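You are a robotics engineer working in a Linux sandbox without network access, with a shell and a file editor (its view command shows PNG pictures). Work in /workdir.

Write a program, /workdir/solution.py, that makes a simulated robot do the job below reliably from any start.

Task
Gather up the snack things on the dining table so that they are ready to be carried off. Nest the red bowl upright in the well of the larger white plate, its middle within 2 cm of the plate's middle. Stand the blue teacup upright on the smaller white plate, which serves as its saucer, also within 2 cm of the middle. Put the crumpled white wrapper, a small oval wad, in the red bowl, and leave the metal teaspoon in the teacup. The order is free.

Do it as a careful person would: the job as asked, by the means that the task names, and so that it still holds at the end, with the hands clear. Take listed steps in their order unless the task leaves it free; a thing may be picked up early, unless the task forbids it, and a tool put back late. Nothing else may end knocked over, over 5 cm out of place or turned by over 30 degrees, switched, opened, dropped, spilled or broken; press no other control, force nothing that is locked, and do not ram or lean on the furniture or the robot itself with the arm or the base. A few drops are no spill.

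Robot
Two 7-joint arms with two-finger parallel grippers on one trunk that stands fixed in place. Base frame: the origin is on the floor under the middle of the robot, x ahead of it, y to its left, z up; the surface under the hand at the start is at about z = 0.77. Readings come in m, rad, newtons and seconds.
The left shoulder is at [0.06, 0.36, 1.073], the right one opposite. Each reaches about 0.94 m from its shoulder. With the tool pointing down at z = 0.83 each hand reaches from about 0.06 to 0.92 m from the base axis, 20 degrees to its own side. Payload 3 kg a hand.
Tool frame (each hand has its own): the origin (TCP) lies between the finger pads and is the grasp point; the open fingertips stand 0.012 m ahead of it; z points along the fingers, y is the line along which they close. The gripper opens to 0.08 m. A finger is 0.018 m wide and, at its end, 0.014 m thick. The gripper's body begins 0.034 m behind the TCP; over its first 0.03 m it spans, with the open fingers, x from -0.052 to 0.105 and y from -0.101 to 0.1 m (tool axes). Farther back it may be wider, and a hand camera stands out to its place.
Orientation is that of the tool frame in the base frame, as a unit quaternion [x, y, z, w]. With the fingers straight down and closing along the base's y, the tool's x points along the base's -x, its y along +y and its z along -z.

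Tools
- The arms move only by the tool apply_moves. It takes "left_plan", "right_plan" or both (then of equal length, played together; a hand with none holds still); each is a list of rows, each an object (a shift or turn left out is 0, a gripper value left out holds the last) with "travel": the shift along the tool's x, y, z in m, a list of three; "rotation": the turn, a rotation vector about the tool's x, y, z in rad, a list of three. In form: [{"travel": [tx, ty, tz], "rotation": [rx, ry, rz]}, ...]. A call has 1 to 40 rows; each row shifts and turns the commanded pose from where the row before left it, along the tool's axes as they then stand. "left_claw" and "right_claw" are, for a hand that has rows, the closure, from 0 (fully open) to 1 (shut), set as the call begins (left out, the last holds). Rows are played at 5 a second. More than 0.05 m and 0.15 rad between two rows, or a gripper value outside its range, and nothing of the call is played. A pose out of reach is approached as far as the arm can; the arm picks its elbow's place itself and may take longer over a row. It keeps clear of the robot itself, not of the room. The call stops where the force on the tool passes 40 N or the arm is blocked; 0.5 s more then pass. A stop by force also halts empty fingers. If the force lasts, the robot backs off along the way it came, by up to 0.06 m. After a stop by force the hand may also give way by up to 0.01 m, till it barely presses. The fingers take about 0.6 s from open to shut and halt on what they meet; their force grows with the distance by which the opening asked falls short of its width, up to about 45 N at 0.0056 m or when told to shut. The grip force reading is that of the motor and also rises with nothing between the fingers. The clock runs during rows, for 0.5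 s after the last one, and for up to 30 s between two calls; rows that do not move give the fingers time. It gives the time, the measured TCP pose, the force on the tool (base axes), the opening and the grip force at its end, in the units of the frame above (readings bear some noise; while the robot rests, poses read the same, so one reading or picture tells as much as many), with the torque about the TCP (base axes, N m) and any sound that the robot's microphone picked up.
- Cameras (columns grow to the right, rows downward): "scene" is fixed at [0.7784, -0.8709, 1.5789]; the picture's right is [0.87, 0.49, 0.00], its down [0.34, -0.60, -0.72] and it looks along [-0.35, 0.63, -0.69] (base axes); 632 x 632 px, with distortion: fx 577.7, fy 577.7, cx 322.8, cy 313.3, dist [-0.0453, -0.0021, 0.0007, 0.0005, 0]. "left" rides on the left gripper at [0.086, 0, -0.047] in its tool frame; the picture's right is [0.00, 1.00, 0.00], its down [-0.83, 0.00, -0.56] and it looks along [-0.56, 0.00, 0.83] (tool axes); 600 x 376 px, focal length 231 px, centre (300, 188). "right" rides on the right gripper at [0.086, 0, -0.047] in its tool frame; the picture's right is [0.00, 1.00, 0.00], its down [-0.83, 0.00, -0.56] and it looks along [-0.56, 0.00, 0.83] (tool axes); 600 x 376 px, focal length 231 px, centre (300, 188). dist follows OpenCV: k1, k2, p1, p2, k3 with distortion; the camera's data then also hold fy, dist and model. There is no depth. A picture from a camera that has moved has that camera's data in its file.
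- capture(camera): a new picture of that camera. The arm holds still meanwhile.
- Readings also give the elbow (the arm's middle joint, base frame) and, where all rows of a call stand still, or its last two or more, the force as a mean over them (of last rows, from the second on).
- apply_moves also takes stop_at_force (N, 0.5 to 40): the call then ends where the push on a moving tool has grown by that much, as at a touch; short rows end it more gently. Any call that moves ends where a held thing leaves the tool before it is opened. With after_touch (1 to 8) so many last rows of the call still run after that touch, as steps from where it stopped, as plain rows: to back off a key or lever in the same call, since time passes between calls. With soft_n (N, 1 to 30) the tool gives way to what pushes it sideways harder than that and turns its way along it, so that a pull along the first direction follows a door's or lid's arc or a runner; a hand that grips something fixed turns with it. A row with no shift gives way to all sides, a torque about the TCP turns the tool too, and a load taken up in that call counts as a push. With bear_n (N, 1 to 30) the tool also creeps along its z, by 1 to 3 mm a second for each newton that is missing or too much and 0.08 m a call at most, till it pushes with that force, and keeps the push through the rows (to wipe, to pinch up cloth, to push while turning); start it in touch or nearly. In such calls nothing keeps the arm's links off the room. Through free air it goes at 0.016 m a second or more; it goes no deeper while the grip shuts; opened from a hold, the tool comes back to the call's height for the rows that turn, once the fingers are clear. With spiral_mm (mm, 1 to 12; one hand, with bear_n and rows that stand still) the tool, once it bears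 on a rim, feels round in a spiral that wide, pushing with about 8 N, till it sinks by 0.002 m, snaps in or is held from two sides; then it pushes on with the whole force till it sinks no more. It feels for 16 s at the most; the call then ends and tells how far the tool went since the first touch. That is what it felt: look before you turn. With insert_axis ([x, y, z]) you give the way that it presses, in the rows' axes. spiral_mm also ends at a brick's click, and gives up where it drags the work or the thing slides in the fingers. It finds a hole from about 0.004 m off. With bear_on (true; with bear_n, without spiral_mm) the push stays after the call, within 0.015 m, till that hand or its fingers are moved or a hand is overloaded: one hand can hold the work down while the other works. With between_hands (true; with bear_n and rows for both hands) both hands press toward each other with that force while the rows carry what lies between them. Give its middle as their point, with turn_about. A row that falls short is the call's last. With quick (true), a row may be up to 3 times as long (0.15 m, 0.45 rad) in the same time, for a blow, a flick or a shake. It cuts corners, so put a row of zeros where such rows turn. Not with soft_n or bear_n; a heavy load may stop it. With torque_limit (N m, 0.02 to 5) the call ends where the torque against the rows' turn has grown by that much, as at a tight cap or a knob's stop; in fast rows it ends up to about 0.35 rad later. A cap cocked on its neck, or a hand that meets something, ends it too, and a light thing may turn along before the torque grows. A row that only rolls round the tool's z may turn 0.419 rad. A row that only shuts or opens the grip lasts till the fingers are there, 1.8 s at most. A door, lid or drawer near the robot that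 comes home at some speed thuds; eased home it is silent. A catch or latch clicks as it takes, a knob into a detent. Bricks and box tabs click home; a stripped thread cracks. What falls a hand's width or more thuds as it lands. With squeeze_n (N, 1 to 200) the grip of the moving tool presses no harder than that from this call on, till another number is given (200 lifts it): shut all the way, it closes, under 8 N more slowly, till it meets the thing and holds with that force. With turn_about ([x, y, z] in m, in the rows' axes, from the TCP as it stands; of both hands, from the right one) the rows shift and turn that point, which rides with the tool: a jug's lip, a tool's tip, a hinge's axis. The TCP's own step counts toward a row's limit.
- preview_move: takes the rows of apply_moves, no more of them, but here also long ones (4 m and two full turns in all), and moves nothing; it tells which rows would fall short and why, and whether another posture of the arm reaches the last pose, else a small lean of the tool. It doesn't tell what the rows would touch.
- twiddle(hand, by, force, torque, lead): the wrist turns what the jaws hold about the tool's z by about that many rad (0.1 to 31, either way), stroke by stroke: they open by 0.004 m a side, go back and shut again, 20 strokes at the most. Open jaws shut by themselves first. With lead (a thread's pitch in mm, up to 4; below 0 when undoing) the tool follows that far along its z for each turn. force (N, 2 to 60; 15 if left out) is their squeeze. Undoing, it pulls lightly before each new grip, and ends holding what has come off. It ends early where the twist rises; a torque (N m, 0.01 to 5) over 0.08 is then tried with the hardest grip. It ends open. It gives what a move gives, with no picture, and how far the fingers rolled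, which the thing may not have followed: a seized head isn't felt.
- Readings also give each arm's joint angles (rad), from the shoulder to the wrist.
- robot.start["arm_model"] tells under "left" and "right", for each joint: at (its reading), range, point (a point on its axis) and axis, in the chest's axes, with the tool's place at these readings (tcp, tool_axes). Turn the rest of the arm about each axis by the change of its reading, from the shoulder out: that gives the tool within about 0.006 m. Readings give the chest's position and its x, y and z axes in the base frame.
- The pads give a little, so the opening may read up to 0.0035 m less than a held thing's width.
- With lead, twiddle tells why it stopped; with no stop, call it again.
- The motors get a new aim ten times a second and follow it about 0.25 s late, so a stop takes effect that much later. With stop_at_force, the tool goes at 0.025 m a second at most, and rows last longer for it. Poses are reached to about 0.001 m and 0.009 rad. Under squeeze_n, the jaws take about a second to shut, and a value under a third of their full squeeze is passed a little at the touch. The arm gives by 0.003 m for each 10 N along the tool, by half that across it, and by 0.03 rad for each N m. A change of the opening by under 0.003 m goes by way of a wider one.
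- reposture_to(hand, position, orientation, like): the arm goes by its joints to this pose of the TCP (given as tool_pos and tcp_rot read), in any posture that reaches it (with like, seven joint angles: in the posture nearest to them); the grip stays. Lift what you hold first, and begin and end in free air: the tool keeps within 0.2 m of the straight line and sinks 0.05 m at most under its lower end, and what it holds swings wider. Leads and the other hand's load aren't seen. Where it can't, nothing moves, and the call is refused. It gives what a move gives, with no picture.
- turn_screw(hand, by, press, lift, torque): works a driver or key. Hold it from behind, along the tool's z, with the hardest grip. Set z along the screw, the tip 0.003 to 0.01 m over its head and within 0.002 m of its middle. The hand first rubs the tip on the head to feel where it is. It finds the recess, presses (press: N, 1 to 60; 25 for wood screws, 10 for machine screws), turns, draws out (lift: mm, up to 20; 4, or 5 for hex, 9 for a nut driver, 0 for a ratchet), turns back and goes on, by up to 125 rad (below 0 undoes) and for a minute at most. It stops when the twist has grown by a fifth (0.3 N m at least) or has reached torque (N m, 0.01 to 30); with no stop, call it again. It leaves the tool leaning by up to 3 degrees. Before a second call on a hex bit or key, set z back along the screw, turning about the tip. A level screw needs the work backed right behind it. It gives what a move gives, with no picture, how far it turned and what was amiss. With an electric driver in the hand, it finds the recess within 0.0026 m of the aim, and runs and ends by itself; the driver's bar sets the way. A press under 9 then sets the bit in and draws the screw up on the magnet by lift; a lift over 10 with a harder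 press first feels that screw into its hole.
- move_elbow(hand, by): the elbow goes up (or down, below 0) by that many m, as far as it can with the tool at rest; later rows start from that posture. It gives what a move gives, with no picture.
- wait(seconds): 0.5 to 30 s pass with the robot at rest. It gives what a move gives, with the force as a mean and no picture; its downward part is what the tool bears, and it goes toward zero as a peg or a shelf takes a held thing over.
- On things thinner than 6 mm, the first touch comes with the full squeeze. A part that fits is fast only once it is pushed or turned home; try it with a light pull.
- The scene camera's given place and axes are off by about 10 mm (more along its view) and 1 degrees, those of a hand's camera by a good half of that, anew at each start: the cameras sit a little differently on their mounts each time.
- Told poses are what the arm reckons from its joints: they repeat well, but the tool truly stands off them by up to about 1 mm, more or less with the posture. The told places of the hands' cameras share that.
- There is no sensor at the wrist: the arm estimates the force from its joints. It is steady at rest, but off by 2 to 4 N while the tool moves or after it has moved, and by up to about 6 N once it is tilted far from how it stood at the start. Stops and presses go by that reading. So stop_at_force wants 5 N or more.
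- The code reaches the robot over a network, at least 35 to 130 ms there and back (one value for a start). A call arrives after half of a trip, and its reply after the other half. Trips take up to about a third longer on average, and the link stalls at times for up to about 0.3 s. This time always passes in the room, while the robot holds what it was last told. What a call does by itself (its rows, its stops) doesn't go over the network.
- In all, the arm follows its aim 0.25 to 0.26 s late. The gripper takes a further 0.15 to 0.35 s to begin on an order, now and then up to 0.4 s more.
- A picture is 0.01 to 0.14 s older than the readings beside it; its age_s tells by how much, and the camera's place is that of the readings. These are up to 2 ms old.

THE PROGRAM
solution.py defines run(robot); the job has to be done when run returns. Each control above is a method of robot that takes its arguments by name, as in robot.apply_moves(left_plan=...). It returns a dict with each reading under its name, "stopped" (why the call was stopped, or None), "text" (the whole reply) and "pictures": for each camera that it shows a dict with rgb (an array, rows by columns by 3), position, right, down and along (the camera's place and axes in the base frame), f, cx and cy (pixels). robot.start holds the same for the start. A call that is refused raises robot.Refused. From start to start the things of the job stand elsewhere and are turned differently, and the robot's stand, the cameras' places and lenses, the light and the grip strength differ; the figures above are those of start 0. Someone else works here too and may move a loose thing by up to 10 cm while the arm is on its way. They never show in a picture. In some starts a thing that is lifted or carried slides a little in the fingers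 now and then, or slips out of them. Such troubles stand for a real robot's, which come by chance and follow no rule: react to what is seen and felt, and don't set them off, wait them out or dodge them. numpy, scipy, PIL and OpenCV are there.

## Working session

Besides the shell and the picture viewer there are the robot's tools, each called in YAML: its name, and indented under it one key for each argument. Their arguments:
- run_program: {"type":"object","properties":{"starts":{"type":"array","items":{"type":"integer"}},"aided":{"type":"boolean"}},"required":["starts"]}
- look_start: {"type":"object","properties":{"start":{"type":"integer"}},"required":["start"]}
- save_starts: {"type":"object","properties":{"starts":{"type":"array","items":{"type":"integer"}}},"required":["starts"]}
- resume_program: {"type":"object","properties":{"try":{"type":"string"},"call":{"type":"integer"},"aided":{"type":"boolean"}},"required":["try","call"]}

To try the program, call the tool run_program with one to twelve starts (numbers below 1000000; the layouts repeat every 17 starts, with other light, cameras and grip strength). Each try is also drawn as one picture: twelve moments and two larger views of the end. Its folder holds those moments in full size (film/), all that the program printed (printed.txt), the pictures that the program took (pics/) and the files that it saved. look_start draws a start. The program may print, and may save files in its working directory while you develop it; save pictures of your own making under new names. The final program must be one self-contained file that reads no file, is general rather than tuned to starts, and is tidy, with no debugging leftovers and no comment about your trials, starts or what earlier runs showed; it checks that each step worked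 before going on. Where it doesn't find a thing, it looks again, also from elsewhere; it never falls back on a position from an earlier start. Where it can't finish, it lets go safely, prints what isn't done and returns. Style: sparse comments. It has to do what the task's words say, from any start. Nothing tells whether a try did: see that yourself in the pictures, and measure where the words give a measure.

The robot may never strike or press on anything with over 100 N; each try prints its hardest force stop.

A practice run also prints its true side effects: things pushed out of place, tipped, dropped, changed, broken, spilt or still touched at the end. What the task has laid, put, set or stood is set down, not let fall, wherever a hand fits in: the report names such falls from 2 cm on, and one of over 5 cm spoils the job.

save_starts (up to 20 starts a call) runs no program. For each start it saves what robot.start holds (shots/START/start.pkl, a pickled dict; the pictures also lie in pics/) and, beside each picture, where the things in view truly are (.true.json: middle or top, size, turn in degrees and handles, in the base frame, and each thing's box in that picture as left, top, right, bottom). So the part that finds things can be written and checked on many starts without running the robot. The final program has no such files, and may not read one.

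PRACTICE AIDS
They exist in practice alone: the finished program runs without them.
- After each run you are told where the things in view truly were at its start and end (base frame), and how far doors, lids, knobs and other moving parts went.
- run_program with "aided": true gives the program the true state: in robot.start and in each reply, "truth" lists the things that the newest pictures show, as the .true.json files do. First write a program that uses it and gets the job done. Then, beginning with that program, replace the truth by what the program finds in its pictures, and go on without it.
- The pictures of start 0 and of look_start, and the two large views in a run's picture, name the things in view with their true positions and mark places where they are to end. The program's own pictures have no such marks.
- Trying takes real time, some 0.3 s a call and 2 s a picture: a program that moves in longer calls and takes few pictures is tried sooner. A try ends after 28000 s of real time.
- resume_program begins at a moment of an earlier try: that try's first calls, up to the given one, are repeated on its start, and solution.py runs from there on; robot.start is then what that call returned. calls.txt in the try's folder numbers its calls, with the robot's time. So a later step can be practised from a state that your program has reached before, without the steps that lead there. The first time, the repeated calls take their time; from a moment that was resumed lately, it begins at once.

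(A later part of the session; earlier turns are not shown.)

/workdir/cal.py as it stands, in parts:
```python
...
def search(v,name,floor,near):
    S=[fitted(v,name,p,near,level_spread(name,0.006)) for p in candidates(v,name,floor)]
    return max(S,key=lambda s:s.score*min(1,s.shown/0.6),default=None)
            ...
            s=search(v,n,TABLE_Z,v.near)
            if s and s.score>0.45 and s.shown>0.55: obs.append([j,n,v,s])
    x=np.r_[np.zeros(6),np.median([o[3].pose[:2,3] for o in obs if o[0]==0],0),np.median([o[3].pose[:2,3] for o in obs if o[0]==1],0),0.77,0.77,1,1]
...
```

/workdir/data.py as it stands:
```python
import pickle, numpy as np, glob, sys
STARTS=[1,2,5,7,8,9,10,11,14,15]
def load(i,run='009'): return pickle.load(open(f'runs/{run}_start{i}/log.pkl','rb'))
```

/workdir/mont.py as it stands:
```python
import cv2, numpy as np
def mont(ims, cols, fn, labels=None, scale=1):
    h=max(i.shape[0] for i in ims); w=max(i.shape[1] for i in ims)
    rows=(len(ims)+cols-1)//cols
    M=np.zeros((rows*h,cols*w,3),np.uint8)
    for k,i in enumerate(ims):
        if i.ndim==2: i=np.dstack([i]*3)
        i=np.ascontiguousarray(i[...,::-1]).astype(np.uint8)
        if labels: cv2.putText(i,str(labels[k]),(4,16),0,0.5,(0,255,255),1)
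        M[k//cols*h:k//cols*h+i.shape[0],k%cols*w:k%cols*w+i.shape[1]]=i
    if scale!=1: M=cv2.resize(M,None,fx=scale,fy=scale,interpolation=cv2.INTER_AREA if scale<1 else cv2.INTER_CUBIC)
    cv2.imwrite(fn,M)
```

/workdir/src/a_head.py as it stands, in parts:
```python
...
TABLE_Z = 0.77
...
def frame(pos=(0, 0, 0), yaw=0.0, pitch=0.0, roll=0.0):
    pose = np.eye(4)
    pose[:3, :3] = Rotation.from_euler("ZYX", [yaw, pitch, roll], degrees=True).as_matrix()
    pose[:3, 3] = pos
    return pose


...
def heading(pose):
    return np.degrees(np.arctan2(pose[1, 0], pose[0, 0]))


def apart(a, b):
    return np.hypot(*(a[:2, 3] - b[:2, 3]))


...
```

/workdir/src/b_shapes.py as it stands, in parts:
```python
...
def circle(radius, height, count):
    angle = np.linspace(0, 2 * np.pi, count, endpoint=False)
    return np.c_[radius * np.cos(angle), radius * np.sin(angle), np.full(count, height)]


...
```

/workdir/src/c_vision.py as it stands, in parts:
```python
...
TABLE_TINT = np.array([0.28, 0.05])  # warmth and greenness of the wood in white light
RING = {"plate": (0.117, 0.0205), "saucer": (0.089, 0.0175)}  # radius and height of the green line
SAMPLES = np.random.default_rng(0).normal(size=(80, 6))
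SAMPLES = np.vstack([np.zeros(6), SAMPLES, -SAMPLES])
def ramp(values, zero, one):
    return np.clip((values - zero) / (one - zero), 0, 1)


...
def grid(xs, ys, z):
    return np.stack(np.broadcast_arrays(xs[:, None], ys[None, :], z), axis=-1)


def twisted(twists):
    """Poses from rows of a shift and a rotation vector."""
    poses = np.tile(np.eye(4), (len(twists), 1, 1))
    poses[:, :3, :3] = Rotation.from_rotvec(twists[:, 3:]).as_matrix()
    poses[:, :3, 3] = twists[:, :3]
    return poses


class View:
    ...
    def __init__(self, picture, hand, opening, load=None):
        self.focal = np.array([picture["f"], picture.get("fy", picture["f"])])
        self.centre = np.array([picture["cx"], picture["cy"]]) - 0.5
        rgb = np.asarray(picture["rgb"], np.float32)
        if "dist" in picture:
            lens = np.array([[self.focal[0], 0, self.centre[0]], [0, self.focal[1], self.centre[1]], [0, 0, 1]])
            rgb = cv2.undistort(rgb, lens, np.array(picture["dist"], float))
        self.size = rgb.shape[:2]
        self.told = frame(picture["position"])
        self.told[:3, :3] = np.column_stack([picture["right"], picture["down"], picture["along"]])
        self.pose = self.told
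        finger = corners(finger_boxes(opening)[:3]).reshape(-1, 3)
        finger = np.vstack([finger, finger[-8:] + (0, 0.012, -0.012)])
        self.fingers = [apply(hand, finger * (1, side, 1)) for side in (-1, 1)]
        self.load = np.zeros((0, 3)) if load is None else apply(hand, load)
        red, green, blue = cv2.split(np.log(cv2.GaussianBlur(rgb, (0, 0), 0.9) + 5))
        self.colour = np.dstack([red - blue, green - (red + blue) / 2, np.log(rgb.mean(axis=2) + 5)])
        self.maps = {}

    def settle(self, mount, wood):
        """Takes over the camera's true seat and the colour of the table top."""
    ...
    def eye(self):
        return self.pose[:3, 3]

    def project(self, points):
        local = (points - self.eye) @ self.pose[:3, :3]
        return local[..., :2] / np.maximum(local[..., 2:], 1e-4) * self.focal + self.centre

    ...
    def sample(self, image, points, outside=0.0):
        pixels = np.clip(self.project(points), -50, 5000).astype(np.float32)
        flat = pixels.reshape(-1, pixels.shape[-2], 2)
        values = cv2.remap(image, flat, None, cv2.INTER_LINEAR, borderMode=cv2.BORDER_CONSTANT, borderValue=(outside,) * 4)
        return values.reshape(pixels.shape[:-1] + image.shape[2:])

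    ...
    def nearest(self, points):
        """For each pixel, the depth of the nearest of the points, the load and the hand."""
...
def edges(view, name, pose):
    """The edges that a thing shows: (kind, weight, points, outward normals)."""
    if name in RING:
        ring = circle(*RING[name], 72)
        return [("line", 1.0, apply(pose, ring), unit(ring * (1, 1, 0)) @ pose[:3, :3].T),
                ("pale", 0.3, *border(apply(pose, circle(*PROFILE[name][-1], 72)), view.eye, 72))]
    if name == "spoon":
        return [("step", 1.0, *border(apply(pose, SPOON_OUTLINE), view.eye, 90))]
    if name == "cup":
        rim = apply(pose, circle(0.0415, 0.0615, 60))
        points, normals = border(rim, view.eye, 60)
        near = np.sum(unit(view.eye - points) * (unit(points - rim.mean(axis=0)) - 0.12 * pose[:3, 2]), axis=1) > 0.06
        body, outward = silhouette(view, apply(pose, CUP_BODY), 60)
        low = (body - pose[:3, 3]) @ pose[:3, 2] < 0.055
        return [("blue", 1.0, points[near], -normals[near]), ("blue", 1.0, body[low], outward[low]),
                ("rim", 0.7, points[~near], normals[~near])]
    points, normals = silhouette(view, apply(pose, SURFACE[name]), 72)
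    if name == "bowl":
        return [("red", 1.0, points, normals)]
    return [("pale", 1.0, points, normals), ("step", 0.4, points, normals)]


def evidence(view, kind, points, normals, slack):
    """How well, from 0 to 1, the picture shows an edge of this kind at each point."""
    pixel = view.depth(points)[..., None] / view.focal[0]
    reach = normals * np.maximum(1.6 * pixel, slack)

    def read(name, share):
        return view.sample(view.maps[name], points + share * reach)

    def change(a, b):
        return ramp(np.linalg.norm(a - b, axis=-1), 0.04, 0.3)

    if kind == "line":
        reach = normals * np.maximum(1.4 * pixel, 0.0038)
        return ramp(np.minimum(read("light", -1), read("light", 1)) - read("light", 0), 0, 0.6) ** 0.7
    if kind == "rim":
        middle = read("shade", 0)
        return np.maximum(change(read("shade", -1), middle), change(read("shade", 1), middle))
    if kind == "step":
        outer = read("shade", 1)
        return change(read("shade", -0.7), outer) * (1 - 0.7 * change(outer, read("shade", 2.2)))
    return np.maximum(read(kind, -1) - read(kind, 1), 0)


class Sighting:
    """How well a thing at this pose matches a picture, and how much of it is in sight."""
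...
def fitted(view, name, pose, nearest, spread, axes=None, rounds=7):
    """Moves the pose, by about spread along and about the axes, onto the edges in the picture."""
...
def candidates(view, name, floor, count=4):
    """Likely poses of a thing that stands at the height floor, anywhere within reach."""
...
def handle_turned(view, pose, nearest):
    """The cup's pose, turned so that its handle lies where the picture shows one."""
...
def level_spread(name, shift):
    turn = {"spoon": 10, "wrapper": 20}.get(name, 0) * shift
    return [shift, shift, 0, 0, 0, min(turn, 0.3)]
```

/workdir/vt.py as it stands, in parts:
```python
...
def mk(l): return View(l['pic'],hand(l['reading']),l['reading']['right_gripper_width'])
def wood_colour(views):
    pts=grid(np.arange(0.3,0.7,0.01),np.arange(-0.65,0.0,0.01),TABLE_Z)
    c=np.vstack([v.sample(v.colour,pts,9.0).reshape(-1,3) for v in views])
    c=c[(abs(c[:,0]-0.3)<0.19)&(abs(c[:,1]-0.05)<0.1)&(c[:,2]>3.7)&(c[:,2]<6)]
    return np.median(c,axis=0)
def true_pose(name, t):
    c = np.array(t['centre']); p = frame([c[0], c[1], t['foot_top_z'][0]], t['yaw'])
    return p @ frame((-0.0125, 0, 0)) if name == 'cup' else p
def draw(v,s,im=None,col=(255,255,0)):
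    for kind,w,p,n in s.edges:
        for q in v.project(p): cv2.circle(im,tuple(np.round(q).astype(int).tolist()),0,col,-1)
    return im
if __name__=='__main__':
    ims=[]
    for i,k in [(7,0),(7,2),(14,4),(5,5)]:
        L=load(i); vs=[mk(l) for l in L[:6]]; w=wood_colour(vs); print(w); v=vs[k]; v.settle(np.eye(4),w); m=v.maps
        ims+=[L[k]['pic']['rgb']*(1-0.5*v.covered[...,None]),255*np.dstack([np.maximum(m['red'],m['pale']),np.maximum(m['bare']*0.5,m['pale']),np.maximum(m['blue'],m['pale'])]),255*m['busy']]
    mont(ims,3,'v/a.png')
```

```bash
cd /workdir; cat > c2.py <<'E'
exec(open('vt.py').read().split("if __name__")[0])
NONE=np.zeros((0,3))
for i in [1,7,14]:
    L=load(i); vs=[mk(l) for l in L[:6]]; w=wood_colour(vs)
    for k,v in enumerate(vs):
        v.settle(np.eye(4),w); near=v.nearest(NONE)
        for n in RING:
            T=true_pose(n,L[5]['truth'][n])
            C=candidates(v,n,0.77)
            out=[]
            for p in C[:2]:
                s=fitted(v,n,p,near,[0.005,0.005,0.005,0,0,0],rounds=8)
                out.append('c%s f%s sc %.2f (%s) sh %.2f'%(((p-T)[:2,3]*1000).round(),((s.pose-T)[:3,3]*1000).round(),s.score,' '.join('%.2f'%evidence(v,e[0],e[2],e[3],0).mean() for e in s.edges),s.shown))
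            print(i,k,n,' | '.join(out))
E
python c2.py
```

```text
1 0 plate c[  69. -427.] f[  65. -437.   -1.] sc 0.10 (0.09 0.15) sh 1.00 | c[ 114. -466.] f[ 108. -465.   -6.] sc 0.11 (0.09 0.17) sh 1.00
1 0 saucer c[ 1. 10.] f[ 1. 11.  8.] sc 0.74 (0.72 0.84) sh 1.00 | c[-296. -263.] f[-291. -263.   -6.] sc 0.15 (0.11 0.27) sh 0.74
1 1 plate c[-9.  8.] f[-12.   6.   4.] sc 0.84 (0.86 0.76) sh 1.00 | c[ 186. -850.] f[ 182. -844.    3.] sc 0.06 (0.04 0.12) sh 0.95
1 1 saucer c[-11.   7.] f[-11.   6.   2.] sc 0.53 (0.49 0.67) sh 1.00 | c[ 145. -380.] f[ 148. -381.   10.] sc 0.04 (0.02 0.09) sh 0.88
1 2 plate c[-9.  8.] f[-8.  6.  8.] sc 0.99 (1.00 0.98) sh 1.00 | c[ 105. -472.] f[ 101. -468.    2.] sc 0.18 (0.14 0.33) sh 0.65
1 2 saucer c[-5.  4.] f[-8.  6.  5.] sc 0.57 (0.55 0.64) sh 0.69 | c[19. 34.] f[ 8. 25.  5.] sc 0.07 (0.05 0.13) sh 0.80
1 3 plate c[ -3. -10.] f[ -4. -10.   3.] sc 0.97 (0.97 0.93) sh 1.00 | c[450. 128.] f[456. 126.  -5.] sc 0.08 (0.07 0.15) sh 0.69
1 3 saucer c[397. 688.] f[389. 697.   3.] sc 0.06 (0.02 0.24) sh 0.63 | c[-65. 496.] f[-68. 482.   8.] sc 0.13 (0.13 0.11) sh 1.00
1 4 plate c[ 6. -4.] f[ 8. -5.  6.] sc 0.99 (1.00 0.94) sh 0.79 | c[ 120. -484.] f[ 114. -487.   -3.] sc 0.10 (0.09 0.14) sh 1.00
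1 4 saucer c[ 7. -8.] f[ 9. -4. 10.] sc 0.76 (0.74 0.80) sh 1.00 | c[-29. 472.] f[-44. 475.   5.] sc 0.17 (0.18 0.13) sh 0.83
1 5 plate c[ 18. -10.] f[ 5. -7. -2.] sc 0.66 (0.68 0.63) sh 0.53 | c[  75. -448.] f[  73. -455.   -7.] sc 0.12 (0.13 0.09) sh 1.00
1 5 saucer c[ 7. -8.] f[ 8. -9.  5.] sc 0.88 (0.87 0.93) sh 1.00 | c[-437.  136.] f[-444.  137.    3.] sc 0.09 (0.01 0.39) sh 0.82
7 0 plate c[  93. -457.] f[  97. -464.   -0.] sc 0.08 (0.07 0.12) sh 1.00 | c[ 120. -511.] f[ 118. -510.   -7.] sc 0.10 (0.07 0.17) sh 1.00
7 0 saucer c[-2.  6.] f[-3.  2. -7.] sc 0.55 (0.50 0.73) sh 1.00 | c[244. 339.] f[243. 348.  -1.] sc 0.12 (0.12 0.11) sh 1.00
7 1 plate c[ -6. -10.] f[-1. -3. -9.] sc 0.81 (0.88 0.60) sh 1.00 | c[ 117. -508.] f[ 116. -509.    0.] sc 0.09 (0.05 0.20) sh 0.92
7 1 saucer c[-5.  3.] f[-1. -2. -5.] sc 0.34 (0.27 0.55) sh 1.00 | c[ 142. -330.] f[ 134. -328.    2.] sc 0.08 (0.05 0.18) sh 1.00
7 2 plate c[ 0. -4.] f[-1. -4. -8.] sc 0.99 (1.00 0.94) sh 1.00 | c[ 129. -493.] f[ 123. -496.    4.] sc 0.15 (0.09 0.36) sh 0.52
7 2 saucer c[1. 9.] f[ 2.  5. -6.] sc 0.27 (0.12 0.78) sh 0.58 | c[307. 579.] f[296. 577.  10.] sc 0.09 (0.07 0.18) sh 0.70
7 3 plate c[ 3. -4.] f[ 2.  1. -8.] sc 0.90 (0.94 0.79) sh 1.00 | c[462. 221.] f[465. 233.  -3.] sc 0.10 (0.04 0.34) sh 0.50
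7 3 saucer c[-59. 489.] f[-68. 498.  11.] sc 0.16 (0.17 0.12) sh 1.00 | c[-89. 534.] f[-83. 519.   3.] sc 0.10 (0.12 0.04) sh 1.00
7 4 plate c[ 0. -1.] f[ 1.  2. -8.] sc 0.96 (1.00 0.86) sh 0.79 | c[ 135. -493.] f[ 126. -503.   -5.] sc 0.12 (0.09 0.22) sh 1.00
7 4 saucer c[ 4. 12.] f[ 4.  8. -2.] sc 0.47 (0.38 0.78) sh 1.00 | c[-56. 504.] f[-69. 507.  10.] sc 0.19 (0.21 0.13) sh 0.79
7 5 plate c[ 108. -454.] f[ 108. -461.    2.] sc 0.10 (0.10 0.09) sh 1.00 | c[ 138. -502.] f[ 131. -503.   -6.] sc 0.10 (0.06 0.23) sh 0.79
7 5 saucer c[7. 9.] f[ 2.  5. -7.] sc 0.77 (0.75 0.81) sh 1.00 | c[-440.  195.] f[-447.  201.   -6.] sc 0.09 (0.03 0.33) sh 0.97
14 0 plate c[ 524. -394.] f[ 529. -397.   -1.] sc 0.11 (0.09 0.15) sh 0.61 | c[-166. -757.] f[-163. -752.    4.] sc 0.13 (0.10 0.23) sh 0.66
14 0 saucer c[-3.  4.] f[-3.  3.  7.] sc 1.00 (1.00 0.98) sh 1.00 | c[435. 115.] f[438. 108.  -1.] sc 0.08 (0.09 0.05) sh 0.77
14 1 plate c[-7.  2.] f[-10.  -4.   8.] sc 0.95 (0.98 0.85) sh 0.92 | c[ 227. -850.] f[ 228. -849.   -8.] sc 0.09 (0.07 0.13) sh 1.00
14 1 saucer c[-3.  1.] f[-7. -1.  4.] sc 0.94 (0.96 0.90) sh 1.00 | c[447.  55.] f[450.  59.   7.] sc 0.07 (0.03 0.20) sh 1.00
14 2 plate c[-4. -1.] f[-4. -2.  6.] sc 1.00 (1.00 0.98) sh 1.00 | c[  71. -502.] f[  68. -503.   -5.] sc 0.23 (0.21 0.30) sh 0.53
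14 2 saucer c[-3. -2.] f[-2. -0.  3.] sc 0.92 (0.93 0.90) sh 0.63 | c[354. 574.] f[353. 577.  -1.] sc 0.15 (0.14 0.18) sh 0.50
14 3 plate c[ 2. -4.] f[ 2. -7.  6.] sc 0.98 (0.99 0.96) sh 0.99 | c[491. 131.] f[487. 130.   7.] sc 0.10 (0.09 0.16) sh 0.68
14 3 saucer c[447. 697.] f[445. 705.   6.] sc 0.04 (0.03 0.11) sh 0.62 | c[-45. 457.] f[-51. 451.   7.] sc 0.17 (0.18 0.15) sh 1.00
14 4 plate c[14. -1.] f[2. 0. 3.] sc 0.99 (1.00 0.98) sh 0.76 | c[  53. -460.] f[  61. -462.   -6.] sc 0.17 (0.19 0.10) sh 0.78
14 4 saucer c[ 3. -2.] f[ 5.  3. 10.] sc 0.98 (0.99 0.94) sh 0.90 | c[27. 16.] f[ 6.  4. 12.] sc 0.97 (0.98 0.95) sh 0.90
14 5 plate c[-259. -694.] f[-264. -692.    7.] sc 0.08 (0.08 0.07) sh 0.86 | c[  89. -508.] f[  80. -499.   -4.] sc 0.13 (0.14 0.10) sh 1.00
14 5 saucer c[ 6. -2.] f[ 9. -2.  5.] sc 0.99 (0.99 0.99) sh 1.00 | c[-372.  145.] f[-368.  143.   -1.] sc 0.06 (0.06 0.07) sh 0.85
```

```bash
cd /workdir; python - <<'E'
s=open('src/c_vision.py').read()
s=s.replace('''return ramp(np.minimum(read("light", -1), read("light", 1)) - read("light", 0), 0, 0.6) ** 0.7''','''return 1 - np.exp(np.minimum(read("light", 0) - np.minimum(read("light", -1), read("light", 1)), 0) / 0.25)''').replace('("pale", 0.3, *border','("pale", 0.5, *border')
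open('src/c_vision.py','w').write(s)
s=open('cal.py').read()
s=s.replace("level_spread(name,0.006))","[0.005,0.005,0.005,0,0,0],rounds=8)").replace("s.score>0.45","s.score>0.4")
open('cal.py','w').write(s)
E
python cal.py
```

```text
1 9 mount [-3.78  3.63  9.79 -9.21 -4.11  1.58] err [0.22 0.64 0.14 0.86] z [-1.8  -1.56] r [117.21  89.26] rms 0.2 sc [0.8  0.85 0.61 0.97 0.63 0.93 0.96 0.8  0.89] 2.4
2 9 mount [-0.5  -0.16  3.    0.8   2.17 -2.99] err [ 0.39  0.1  -0.68 -0.5 ] z [-1.27 -1.2 ] r [117.36  89.31] rms 0.27 sc [0.94 0.95 0.9  0.99 0.83 0.98 0.98 0.92 0.97] 2.3
5 9 mount [ 1.1  -2.02  2.08 -0.35 -6.23  2.37] err [-1.01  0.69 -0.61  0.74] z [-1.06 -1.45] r [117.4   89.35] rms 0.31 sc [0.97 0.88 0.91 0.94 0.88 0.89 0.87 0.94 0.96] 2.3
7 7 mount [ 3.71  0.8  -4.66 -3.39 -1.6   6.13] err [ 0.01 -0.26 -0.19  1.37] z [-3.15 -1.89] r [117.15  89.1 ] rms 0.19 sc [0.64 0.78 0.95 0.86 0.91 0.64 0.79] 2.1
8 9 mount [ 4.52  2.72 -4.27 -0.33  5.06 -1.94] err [ 0.53  0.31 -0.37 -0.21] z [-3.51 -2.05] r [117.43  89.32] rms 0.33 sc [0.91 0.9  0.84 0.97 0.83 0.94 0.96 0.88 0.91] 2.2
9 9 mount [ 4.87  3.12  8.44 -0.54 -1.9  -8.43] err [ 0.97 -0.    0.91 -0.98] z [-1.47 -1.01] r [117.67  89.53] rms 0.54 sc [0.99 0.92 0.96 0.98 0.87 0.97 0.97 0.99 0.99] 2.3
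10 9 mount [-4.26  3.85 -2.64 -0.97 12.77  4.1 ] err [ 0.57 -0.8   0.44 -0.6 ] z [-3.03 -2.35] r [117.43  89.42] rms 0.35 sc [0.97 0.91 0.92 0.99 0.88 0.97 0.98 0.96 0.97] 2.3
11 9 mount [ 2.05  2.34 -5.3  13.58 -2.4   0.78] err [-0.47 -0.37 -0.6   0.01] z [-3.48 -2.28] r [117.43  89.37] rms 0.25 sc [0.88 0.88 0.75 0.98 0.78 0.94 0.95 0.89 0.93] 2.3
14 9 mount [  5.61   3.54   7.65   0.74 -10.14   3.95] err [-0.19 -0.21  0.04  0.27] z [-1.92 -1.46] r [117.32  89.22] rms 0.22 sc [0.97 0.93 0.92 0.97 0.91 0.96 0.97 0.95 0.98] 2.2
15 9 mount [ 4.18  0.21  4.92 13.61 10.79 -8.38] err [0.25 0.38 0.53 0.53] z [-1.83 -1.34] r [117.51  89.31] rms 0.26 sc [0.89 0.83 0.74 0.98 0.74 0.89 0.93 0.88 0.93] 2.4
```

```bash
cd /workdir; python - <<'E'
s=open('src/c_vision.py').read()
s=s.replace('RING = {"plate": (0.117, 0.0205), "saucer": (0.089, 0.0175)}','RING = {"plate": (0.1174, 0.0185), "saucer": (0.0893, 0.016)}')
s+='''def wood_colour(views):
    points = grid(np.arange(0.3, 0.7, 0.01), np.arange(-0.65, 0.0, 0.01), TABLE_Z)
    colours = np.vstack([view.sample(view.colour, points).reshape(-1, 3) for view in views])
    likely = (abs(colours[:, :2] - TABLE_TINT) < (0.18, 0.1)).all(axis=1) & (colours[:, 2] > 3.5)
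    return np.median(colours[likely] if likely.any() else colours, axis=0)


def calibrate(views, wood):
    """The camera's seat on the hand and the table's height, from where the plates appear in several pictures."""
    mount, table, seen = np.eye(4), TABLE_Z, []
    for view in views:
        view.settle(mount, wood)
        nearest = view.nearest(NOTHING)
        for index, name in enumerate(RING):
            found = [fitted(view, name, pose, nearest, [0.005, 0.005, 0.006, 0, 0, 0]) for pose in candidates(view, name, table, 2)]
            seen += [(index, s) for s in found if s.score > 0.42 and s.shown > 0.55][:1]
    if len(seen) < 4:
        return None
    middles = [[s.pose[:2, 3] for i, s in seen if i == index] or [(0, 0)] for index in range(2)]
    guess = np.r_[np.zeros(6), table, np.ravel([np.median(m, axis=0) for m in middles])]
    for _ in range(3):
        seen = [(i, fitted(s.view, s.name, s.pose, s.view.nearest(NOTHING), [0.0015, 0.0015, 0.003, 0, 0, 0])) for i, s in seen]
        local = [np.linalg.inv(s.view.pose) @ s.pose for _, s in seen]

        def misfit(x):
            seat = twisted(x[None, :6])[0]
            gaps = [(s.view.told @ seat @ pose)[:3, 3] - (*x[7 + 2 * i:9 + 2 * i], x[6]) for (i, s), pose in zip(seen, local)]
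            return np.r_[np.ravel(gaps) / 0.0005, x[:3] / 0.006, x[3:6] / 0.012, (x[6] - TABLE_Z) / 0.02]

        guess = least_squares(misfit, guess, loss="cauchy" if guess[:6].any() else "soft_l1", x_scale=0.01).x
        mount, table = twisted(guess[None, :6])[0], guess[6]
        for view in views:
            view.settle(mount, wood)
        for (_, sighting), pose in zip(seen, local):
            sighting.pose = frame((sighting.view.pose @ pose)[:3, 3])
    return mount, table


'''
s=s.replace('''SAMPLES = np.random''','''NOTHING = np.zeros((0, 3))
SAMPLES = np.random''').replace("self.load = np.zeros((0, 3)) if","self.load = NOTHING if")
open('src/c_vision.py','w').write(s)
s=open('vt.py').read()
a=s.index('def wood_colour'); b=s.index('def true_pose'); open('vt.py','w').write(s[:a]+s[b:])
E
cat > cal.py <<'E'
exec(open('vt.py').read().split("if __name__")[0])
M={}
for i in STARTS:
    L=load(i); vs=[mk(l) for l in L[:6]]; w=wood_colour(vs); t0=time.time()
    m,t=calibrate(vs,w); M[i]=(m,w); print(i,m[:3,3]*1000,Rotation.from_matrix(m[:3,:3]).as_rotvec()*1000,round(t,4),w,round(time.time()-t0,1))
pickle.dump(M,open('mounts.pkl','wb'))
E
python cal.py
cat > det.py <<'E'
exec(open('vt.py').read().split("if __name__")[0])
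M=pickle.load(open('mounts.pkl','rb'))
names=sys.argv[1].split(','); ks=[int(a) for a in sys.argv[2].split(',')]
def wrap(a,p): return (a+p/2)%p-p/2
for n in names:
  for i in STARTS:
    L=load(i); out=[]
    for k in ks:
        l=L[k]; v=mk(l); v.settle(*M[i]); near=v.nearest(NOTHING); T=true_pose(n,(l if n in l['truth'] else L[5])['truth'][n])
        S=[fitted(v,n,p,near,level_spread(n,0.005)) for p in candidates(v,n,0.77)]
        good=[s for s in S if apart(s.pose,T)<0.015]; bad=[s for s in S if apart(s.pose,T)>=0.015 and s.shown>0.6]
        o=''
        if good:
            s=max(good,key=lambda s:s.score); p=handle_turned(v,s.pose,near) if n=='cup' else s.pose
            o='%.1fmm %3.0f° %.2f/%.1f'%(apart(p,T)*1000,wrap(heading(p)-heading(T),180 if n=='wrapper' else 360) if n!='bowl' else 0,s.score,s.shown)
        else: o='  MISS  /%.1f'%Sighting(v,n,T,near).shown
        out.append('%-20s x%.2f'%(o,max([s.score for s in bad],default=0)))
    print(n[:4],'%2d'%i,' | '.join(out))
E
python det.py cup,bowl,wrapper,spoon 0,1,2,3,4,5
```

```text
1 [-4.28  2.94  9.17] [-11.01  -2.97   1.75] 0.7702 [0.34 0.07 4.52] 1.6
2 [-1.5  -1.    4.09] [-0.84  4.22 -3.68] 0.7697 [0.37 0.1  4.63] 1.6
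5 [ 0.52 -1.69  2.85] [ 0.69 -5.31  2.51] 0.7697 [0.29 0.05 4.77] 1.6
7 [ 3.38  0.98 -6.57] [-3.54 -1.35  6.74] 0.7699 [0.22 0.05 4.49] 1.5
8 [ 3.68 -1.13 -2.15] [-8.88  7.   -2.56] 0.7683 [0.33 0.09 4.42] 1.6
9 [4.81 3.42 9.44] [ 0.38 -2.07 -8.23] 0.7704 [0.34 0.08 4.67] 1.6
10 [-5.42  3.69 -1.  ] [-0.86 15.45  4.05] 0.7677 [0.32 0.08 4.91] 1.6
11 [ 1.91  1.49 -4.67] [11.46 -1.98  1.02] 0.7688 [0.25 0.08 4.75] 1.6
14 [4.9  2.28 8.47] [-1.86 -8.63  3.46] 0.7692 [0.28 0.08 4.97] 1.6
15 [ 3.42 -0.71  5.64] [11.37 12.29 -8.91] 0.7697 [0.3  0.09 4.56] 1.7
cup  1 2.0mm   0° 0.50/1.0  x0.30 |   MISS  /1.0         x0.42 | 1.0mm   0° 0.64/0.9  x0.48 |   MISS  /0.0         x0.24 | 3.1mm   0° 0.68/0.6  x0.29 | 1.2mm   0° 0.73/1.0  x0.46
cup  2   MISS  /1.0         x0.46 | 1.5mm   0° 0.76/1.0  x0.43 | 0.6mm   0° 0.71/1.0  x0.33 |   MISS  /0.3         x0.29 |   MISS  /0.6         x0.30 | 1.4mm   0° 0.76/1.0  x0.42
cup  5   MISS  /1.0         x0.32 |   MISS  /1.0         x0.39 | 0.7mm   0° 0.69/1.0  x0.32 |   MISS  /0.3         x0.26 | 4.4mm   0° 0.67/0.6  x0.28 | 1.2mm   0° 0.72/1.0  x0.45
cup  7   MISS  /1.0         x0.36 | 0.7mm   0° 0.63/1.0  x0.42 | 1.4mm   0° 0.58/0.8  x0.32 |   MISS  /0.0         x0.00 |   MISS  /0.0         x0.28 | 1.8mm   0° 0.75/1.0  x0.52
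cup  8 1.9mm   0° 0.53/1.0  x0.32 |   MISS  /1.0         x0.33 | 4.9mm   0° 0.68/0.8  x0.26 |   MISS  /0.3         x0.21 |   MISS  /0.3         x0.31 | 1.7mm   6° 0.76/1.0  x0.35
cup  9 1.6mm   0° 0.66/1.0  x0.25 |   MISS  /1.0         x0.40 | 0.7mm   0° 0.72/1.0  x0.20 |   MISS  /0.4         x0.28 | 1.3mm   0° 0.69/0.6  x0.26 | 0.4mm   0° 0.77/1.0  x0.45
cup 10 1.6mm   0° 0.64/1.0  x0.36 |   MISS  /1.0         x0.42 | 2.0mm   0° 0.70/1.0  x0.35 | 2.7mm   0° 0.72/0.8  x0.28 | 3.4mm   0° 0.70/1.0  x0.29 | 2.8mm   0° 0.75/1.0  x0.46
cup 11   MISS  /1.0         x0.41 |   MISS  /1.0         x0.45 | 2.8mm   0° 0.76/1.0  x0.31 |   MISS  /0.1         x0.21 |   MISS  /0.2         x0.31 | 0.2mm   0° 0.82/1.0  x0.44
cup 14 1.3mm   0° 0.62/1.0  x0.44 |   MISS  /1.0         x0.33 | 1.7mm   0° 0.62/0.8  x0.26 |   MISS  /0.1         x0.11 |   MISS  /0.3         x0.20 | 0.5mm   0° 0.78/1.0  x0.41
cup 15 1.0mm   0° 0.61/1.0  x0.45 | 0.7mm   0° 0.67/1.0  x0.39 | 2.5mm   0° 0.67/1.0  x0.43 | 2.9mm   0° 0.58/0.9  x0.27 | 3.9mm   0° 0.60/1.0  x0.29 | 2.4mm  36° 0.74/1.0  x0.44
bowl  1   MISS  /0.0         x0.07 | 6.1mm   0° 0.82/0.5  x0.10 | 3.6mm   0° 0.59/0.9  x0.00 | 7.9mm   0° 0.57/0.6  x0.07 | 4.5mm   0° 0.55/1.0  x0.00 | 4.8mm   0° 0.76/0.5  x0.05
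bowl  2   MISS  /0.3         x0.12 | 4.2mm   0° 0.83/0.7  x0.13 | 3.8mm   0° 0.65/0.8  x0.00 | 4.0mm   0° 0.65/0.7  x0.05 | 4.2mm   0° 0.52/1.0  x0.00 | 4.1mm   0° 0.80/0.5  x0.05
bowl  5   MISS  /0.2         x0.00 | 5.1mm   0° 0.77/0.8  x0.10 | 1.5mm   0° 0.64/0.8  x0.05 | 3.9mm   0° 0.65/0.7  x0.07 | 4.5mm   0° 0.58/1.0  x0.00 | 4.3mm   0° 0.82/0.6  x0.05
bowl  7 4.7mm   0° 0.67/0.5  x0.05 | 5.2mm   0° 0.65/0.6  x0.35 | 2.1mm   0° 0.59/1.0  x0.00 | 4.1mm   0° 0.58/0.8  x0.03 | 2.9mm   0° 0.66/1.0  x0.00 | 5.2mm   0° 0.67/0.7  x0.22
bowl  8   MISS  /0.0         x0.25 | 2.4mm   0° 0.64/1.0  x0.16 | 2.0mm   0° 0.56/0.8  x0.00 | 12.1mm   0° 0.61/0.7 x0.16 | 2.6mm   0° 0.62/1.0  x0.09 | 7.9mm   0° 0.65/0.7  x0.20
bowl  9   MISS  /0.2         x0.00 | 2.0mm   0° 0.84/0.6  x0.16 | 5.8mm   0° 0.66/0.8  x0.04 | 5.9mm   0° 0.69/0.7  x0.05 | 5.6mm   0° 0.54/1.0  x0.00 |   MISS  /0.5         x0.10
bowl 10   MISS  /0.2         x0.14 | 3.9mm   0° 0.89/0.5  x0.08 | 3.4mm   0° 0.69/0.9  x0.00 | 6.8mm   0° 0.77/0.6  x0.05 | 2.9mm   0° 0.60/1.0  x0.00 | 8.8mm   0° 0.78/0.5  x0.06
bowl 11   MISS  /0.3         x0.08 | 5.9mm   0° 0.82/0.7  x0.14 | 2.3mm   0° 0.72/0.8  x0.07 | 6.4mm   0° 0.69/0.6  x0.22 | 0.7mm   0° 0.61/1.0  x0.00 | 7.3mm   0° 0.77/0.6  x0.06
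bowl 14   MISS  /0.0         x0.00 | 3.8mm   0° 0.73/1.0  x0.13 | 3.4mm   0° 0.58/0.9  x0.00 | 6.8mm   0° 0.67/0.7  x0.15 | 0.5mm   0° 0.63/1.0  x0.00 | 4.0mm   0° 0.75/0.7  x0.33
bowl 15   MISS  /0.3         x0.06 | 6.3mm   0° 0.75/0.8  x0.12 | 2.2mm   0° 0.69/0.8  x0.06 | 4.8mm   0° 0.64/0.7  x0.07 | 3.1mm   0° 0.59/1.0  x0.09 |   MISS  /0.4         x0.17
wrap  1 5.1mm   3° 0.86/1.0  x0.54 | 7.0mm   3° 0.86/1.0  x0.53 | 2.7mm   2° 0.78/1.0  x0.44 | 3.8mm   3° 0.87/1.0  x0.42 | 3.5mm   4° 0.85/1.0  x0.48 | 4.4mm   4° 0.87/1.0  x0.48
wrap  2 2.2mm   4° 0.87/1.0  x0.59 | 4.3mm   4° 0.92/1.0  x0.51 | 3.8mm   2° 0.89/1.0  x0.43 | 2.9mm   4° 0.93/0.6  x0.53 | 1.5mm   3° 0.86/1.0  x0.49 | 2.6mm   5° 0.76/1.0  x0.49
wrap  5 3.6mm  -1° 0.80/1.0  x0.59 | 5.3mm  -1° 0.85/1.0  x0.49 | 3.0mm   4° 0.87/1.0  x0.38 | 2.0mm   3° 0.85/1.0  x0.42 | 2.0mm   2° 0.82/1.0  x0.44 | 5.1mm  -7° 0.78/1.0  x0.46
wrap  7 6.9mm  -7° 0.72/1.0  x0.53 | 8.5mm  -6° 0.71/1.0  x0.47 | 1.5mm   4° 0.82/1.0  x0.51 | 0.9mm   4° 0.77/1.0  x0.53 | 1.4mm   3° 0.77/1.0  x0.42 | 6.5mm -11° 0.73/1.0  x0.48
wrap  8 6.9mm   2° 0.89/1.0  x0.50 | 8.8mm   1° 0.88/1.0  x0.55 | 2.8mm   1° 0.78/1.0  x0.40 | 3.4mm   2° 0.88/1.0  x0.41 | 2.8mm   2° 0.83/1.0  x0.43 | 7.0mm   2° 0.88/1.0  x0.55
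wrap  9 3.3mm   2° 0.80/1.0  x0.64 | 2.6mm   2° 0.90/1.0  x0.47 | 3.4mm   2° 0.79/1.0  x0.40 | 3.0mm   3° 0.87/1.0  x0.36 | 2.7mm   2° 0.88/1.0  x0.44 | 4.7mm  -8° 0.76/1.0  x0.59
wrap 10 2.6mm   3° 0.93/1.0  x0.50 | 4.2mm   3° 0.91/1.0  x0.53 | 3.2mm   2° 0.83/1.0  x0.44 | 1.4mm   3° 0.83/1.0  x0.41 | 0.7mm   2° 0.83/1.0  x0.43 | 4.2mm   2° 0.87/1.0  x0.41
wrap 11 2.8mm   2° 0.83/1.0  x0.55 | 3.9mm   3° 0.87/1.0  x0.52 | 5.0mm   2° 0.87/1.0  x0.45 | 1.4mm   1° 0.84/1.0  x0.55 | 1.5mm   2° 0.77/1.0  x0.44 | 5.1mm  -3° 0.80/1.0  x0.38
wrap 14 4.4mm   4° 0.89/1.0  x0.59 | 4.7mm   3° 0.88/1.0  x0.47 | 1.5mm   2° 0.84/1.0  x0.45 | 1.7mm   3° 0.92/1.0  x0.42 | 2.4mm   4° 0.91/1.0  x0.37 | 4.0mm   2° 0.90/1.0  x0.44
wrap 15 3.4mm   4° 0.87/1.0  x0.57 | 5.1mm   2° 0.77/1.0  x0.54 | 2.9mm  -1° 0.84/1.0  x0.45 | 1.5mm  -0° 0.83/0.6  x0.50 | 0.5mm   3° 0.82/1.0  x0.46 | 3.8mm   4° 0.87/1.0  x0.46
spoo  1 2.1mm  -0° 0.84/0.8  x0.73 | 0.9mm   1° 0.77/1.0  x0.73 | 2.9mm  -2° 0.80/1.0  x0.57 | 0.9mm  -1° 0.77/1.0  x0.62 | 2.3mm  -2° 0.78/1.0  x0.52 | 3.2mm  -0° 0.77/1.0  x0.86
spoo  2 1.2mm  -0° 0.83/1.0  x0.58 | 0.7mm  -1° 0.88/1.0  x0.74 | 1.1mm  -0° 0.85/1.0  x0.52 | 1.2mm  -0° 0.83/1.0  x0.54 | 0.4mm  -1° 0.81/1.0  x0.53 | 0.7mm   1° 0.81/1.0  x0.85
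spoo  5 1.1mm  -1° 0.83/1.0  x0.00 | 0.7mm  -1° 0.82/1.0  x0.71 | 1.4mm  -0° 0.84/1.0  x0.58 | 2.0mm  -0° 0.89/1.0  x0.61 | 2.0mm  -1° 0.85/1.0  x0.63 | 1.0mm  -0° 0.87/1.0  x0.79
spoo  7   MISS  /1.0         x0.63 | 0.5mm  -0° 0.77/1.0  x0.72 |   MISS  /1.0         x0.59 | 1.9mm  -0° 0.77/1.0  x0.57 | 1.7mm  -0° 0.77/1.0  x0.59 | 1.4mm  -1° 0.68/1.0  x0.64
spoo  8   MISS  /0.3         x0.73 | 2.7mm   1° 0.85/1.0  x0.85 | 5.4mm  -1° 0.72/1.0  x0.53 | 2.4mm  -2° 0.72/1.0  x0.65 | 2.9mm  -2° 0.73/1.0  x0.68 |   MISS  /1.0         x0.72
spoo  9 2.0mm   1° 0.87/1.0  x0.00 | 1.6mm   1° 0.89/1.0  x0.75 | 1.4mm   1° 0.87/1.0  x0.59 | 1.4mm   1° 0.87/1.0  x0.56 | 1.5mm   2° 0.86/1.0  x0.60 | 2.1mm   2° 0.87/1.0  x0.76
spoo 10 1.8mm  -0° 0.82/1.0  x0.64 | 1.0mm  -0° 0.86/1.0  x0.68 | 2.5mm  -1° 0.79/1.0  x0.55 | 1.5mm  -0° 0.84/1.0  x0.63 | 1.9mm  -1° 0.81/1.0  x0.55 | 4.3mm   1° 0.75/1.0  x0.83
spoo 11 1.1mm  -1° 0.82/1.0  x0.72 | 0.6mm   0° 0.76/1.0  x0.71 | 2.5mm  -1° 0.82/1.0  x0.56 | 0.8mm  -0° 0.78/1.0  x0.64 | 0.8mm  -0° 0.79/1.0  x0.67 | 2.6mm   0° 0.77/1.0  x0.78
spoo 14   MISS  /0.2         x0.73 | 1.3mm   1° 0.83/1.0  x0.63 | 2.0mm   2° 0.88/0.9  x0.79 | 2.7mm   1° 0.79/1.0  x0.62 | 2.0mm   1° 0.84/1.0  x0.64 |   MISS  /1.0         x0.61
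spoo 15 0.2mm  -1° 0.85/1.0  x0.72 | 0.7mm  -0° 0.81/1.0  x0.73 | 1.6mm  -0° 0.86/1.0  x0.57 | 0.8mm  -0° 0.86/1.0  x0.60 | 1.4mm  -1° 0.87/1.0  x0.63 | 0.9mm  -1° 0.86/1.0  x0.63
```

```bash
cd /workdir; cat > ovl.py <<'E'
exec(open('vt.py').read().split("if __name__")[0])
M=pickle.load(open('mounts.pkl','rb'))
def crop(v,rgb,s,size=300,m=None):
    P=np.vstack([v.project(e[2]) for e in s.edges]); c=(P.max(0)+P.min(0))/2; r=(P.max(0)-P.min(0)).max()/2*1.25+4; k=size/2/r
    A=np.array([[k,0,size/2-k*c[0]],[0,k,size/2-k*c[1]]])
    im=cv2.warpAffine(rgb if m is None else np.dstack([255*m]*3).astype(np.uint8),A,(size,size),flags=cv2.INTER_CUBIC)
    for q in P: cv2.circle(im,tuple(np.round(A@[*q,1]).astype(int).tolist()),1,(255,255,0) if m is None else (255,0,0),-1)
    return im
if __name__=='__main__':
  ims=[]
  for i in (7,10):
    L=load(i)
    for n,ks in [('bowl',(1,2,4,11,12,15)),('wrapper',(0,1,3,4,16,17)),('cup',(0,1,2,5,6,7))]:
        for k in ks:
            if i==7 and k>7: k+=1
            l=L[k]; v=mk(l); v.settle(*M[i]); T=true_pose(n,l['truth'][n]); s=Sighting(v,n,T,v.nearest(NOTHING)); ims.append(crop(v,l['pic']['rgb'],s))
  mont(ims,6,'v/a.png')
E
python ovl.py
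```

```text
(no output)
```

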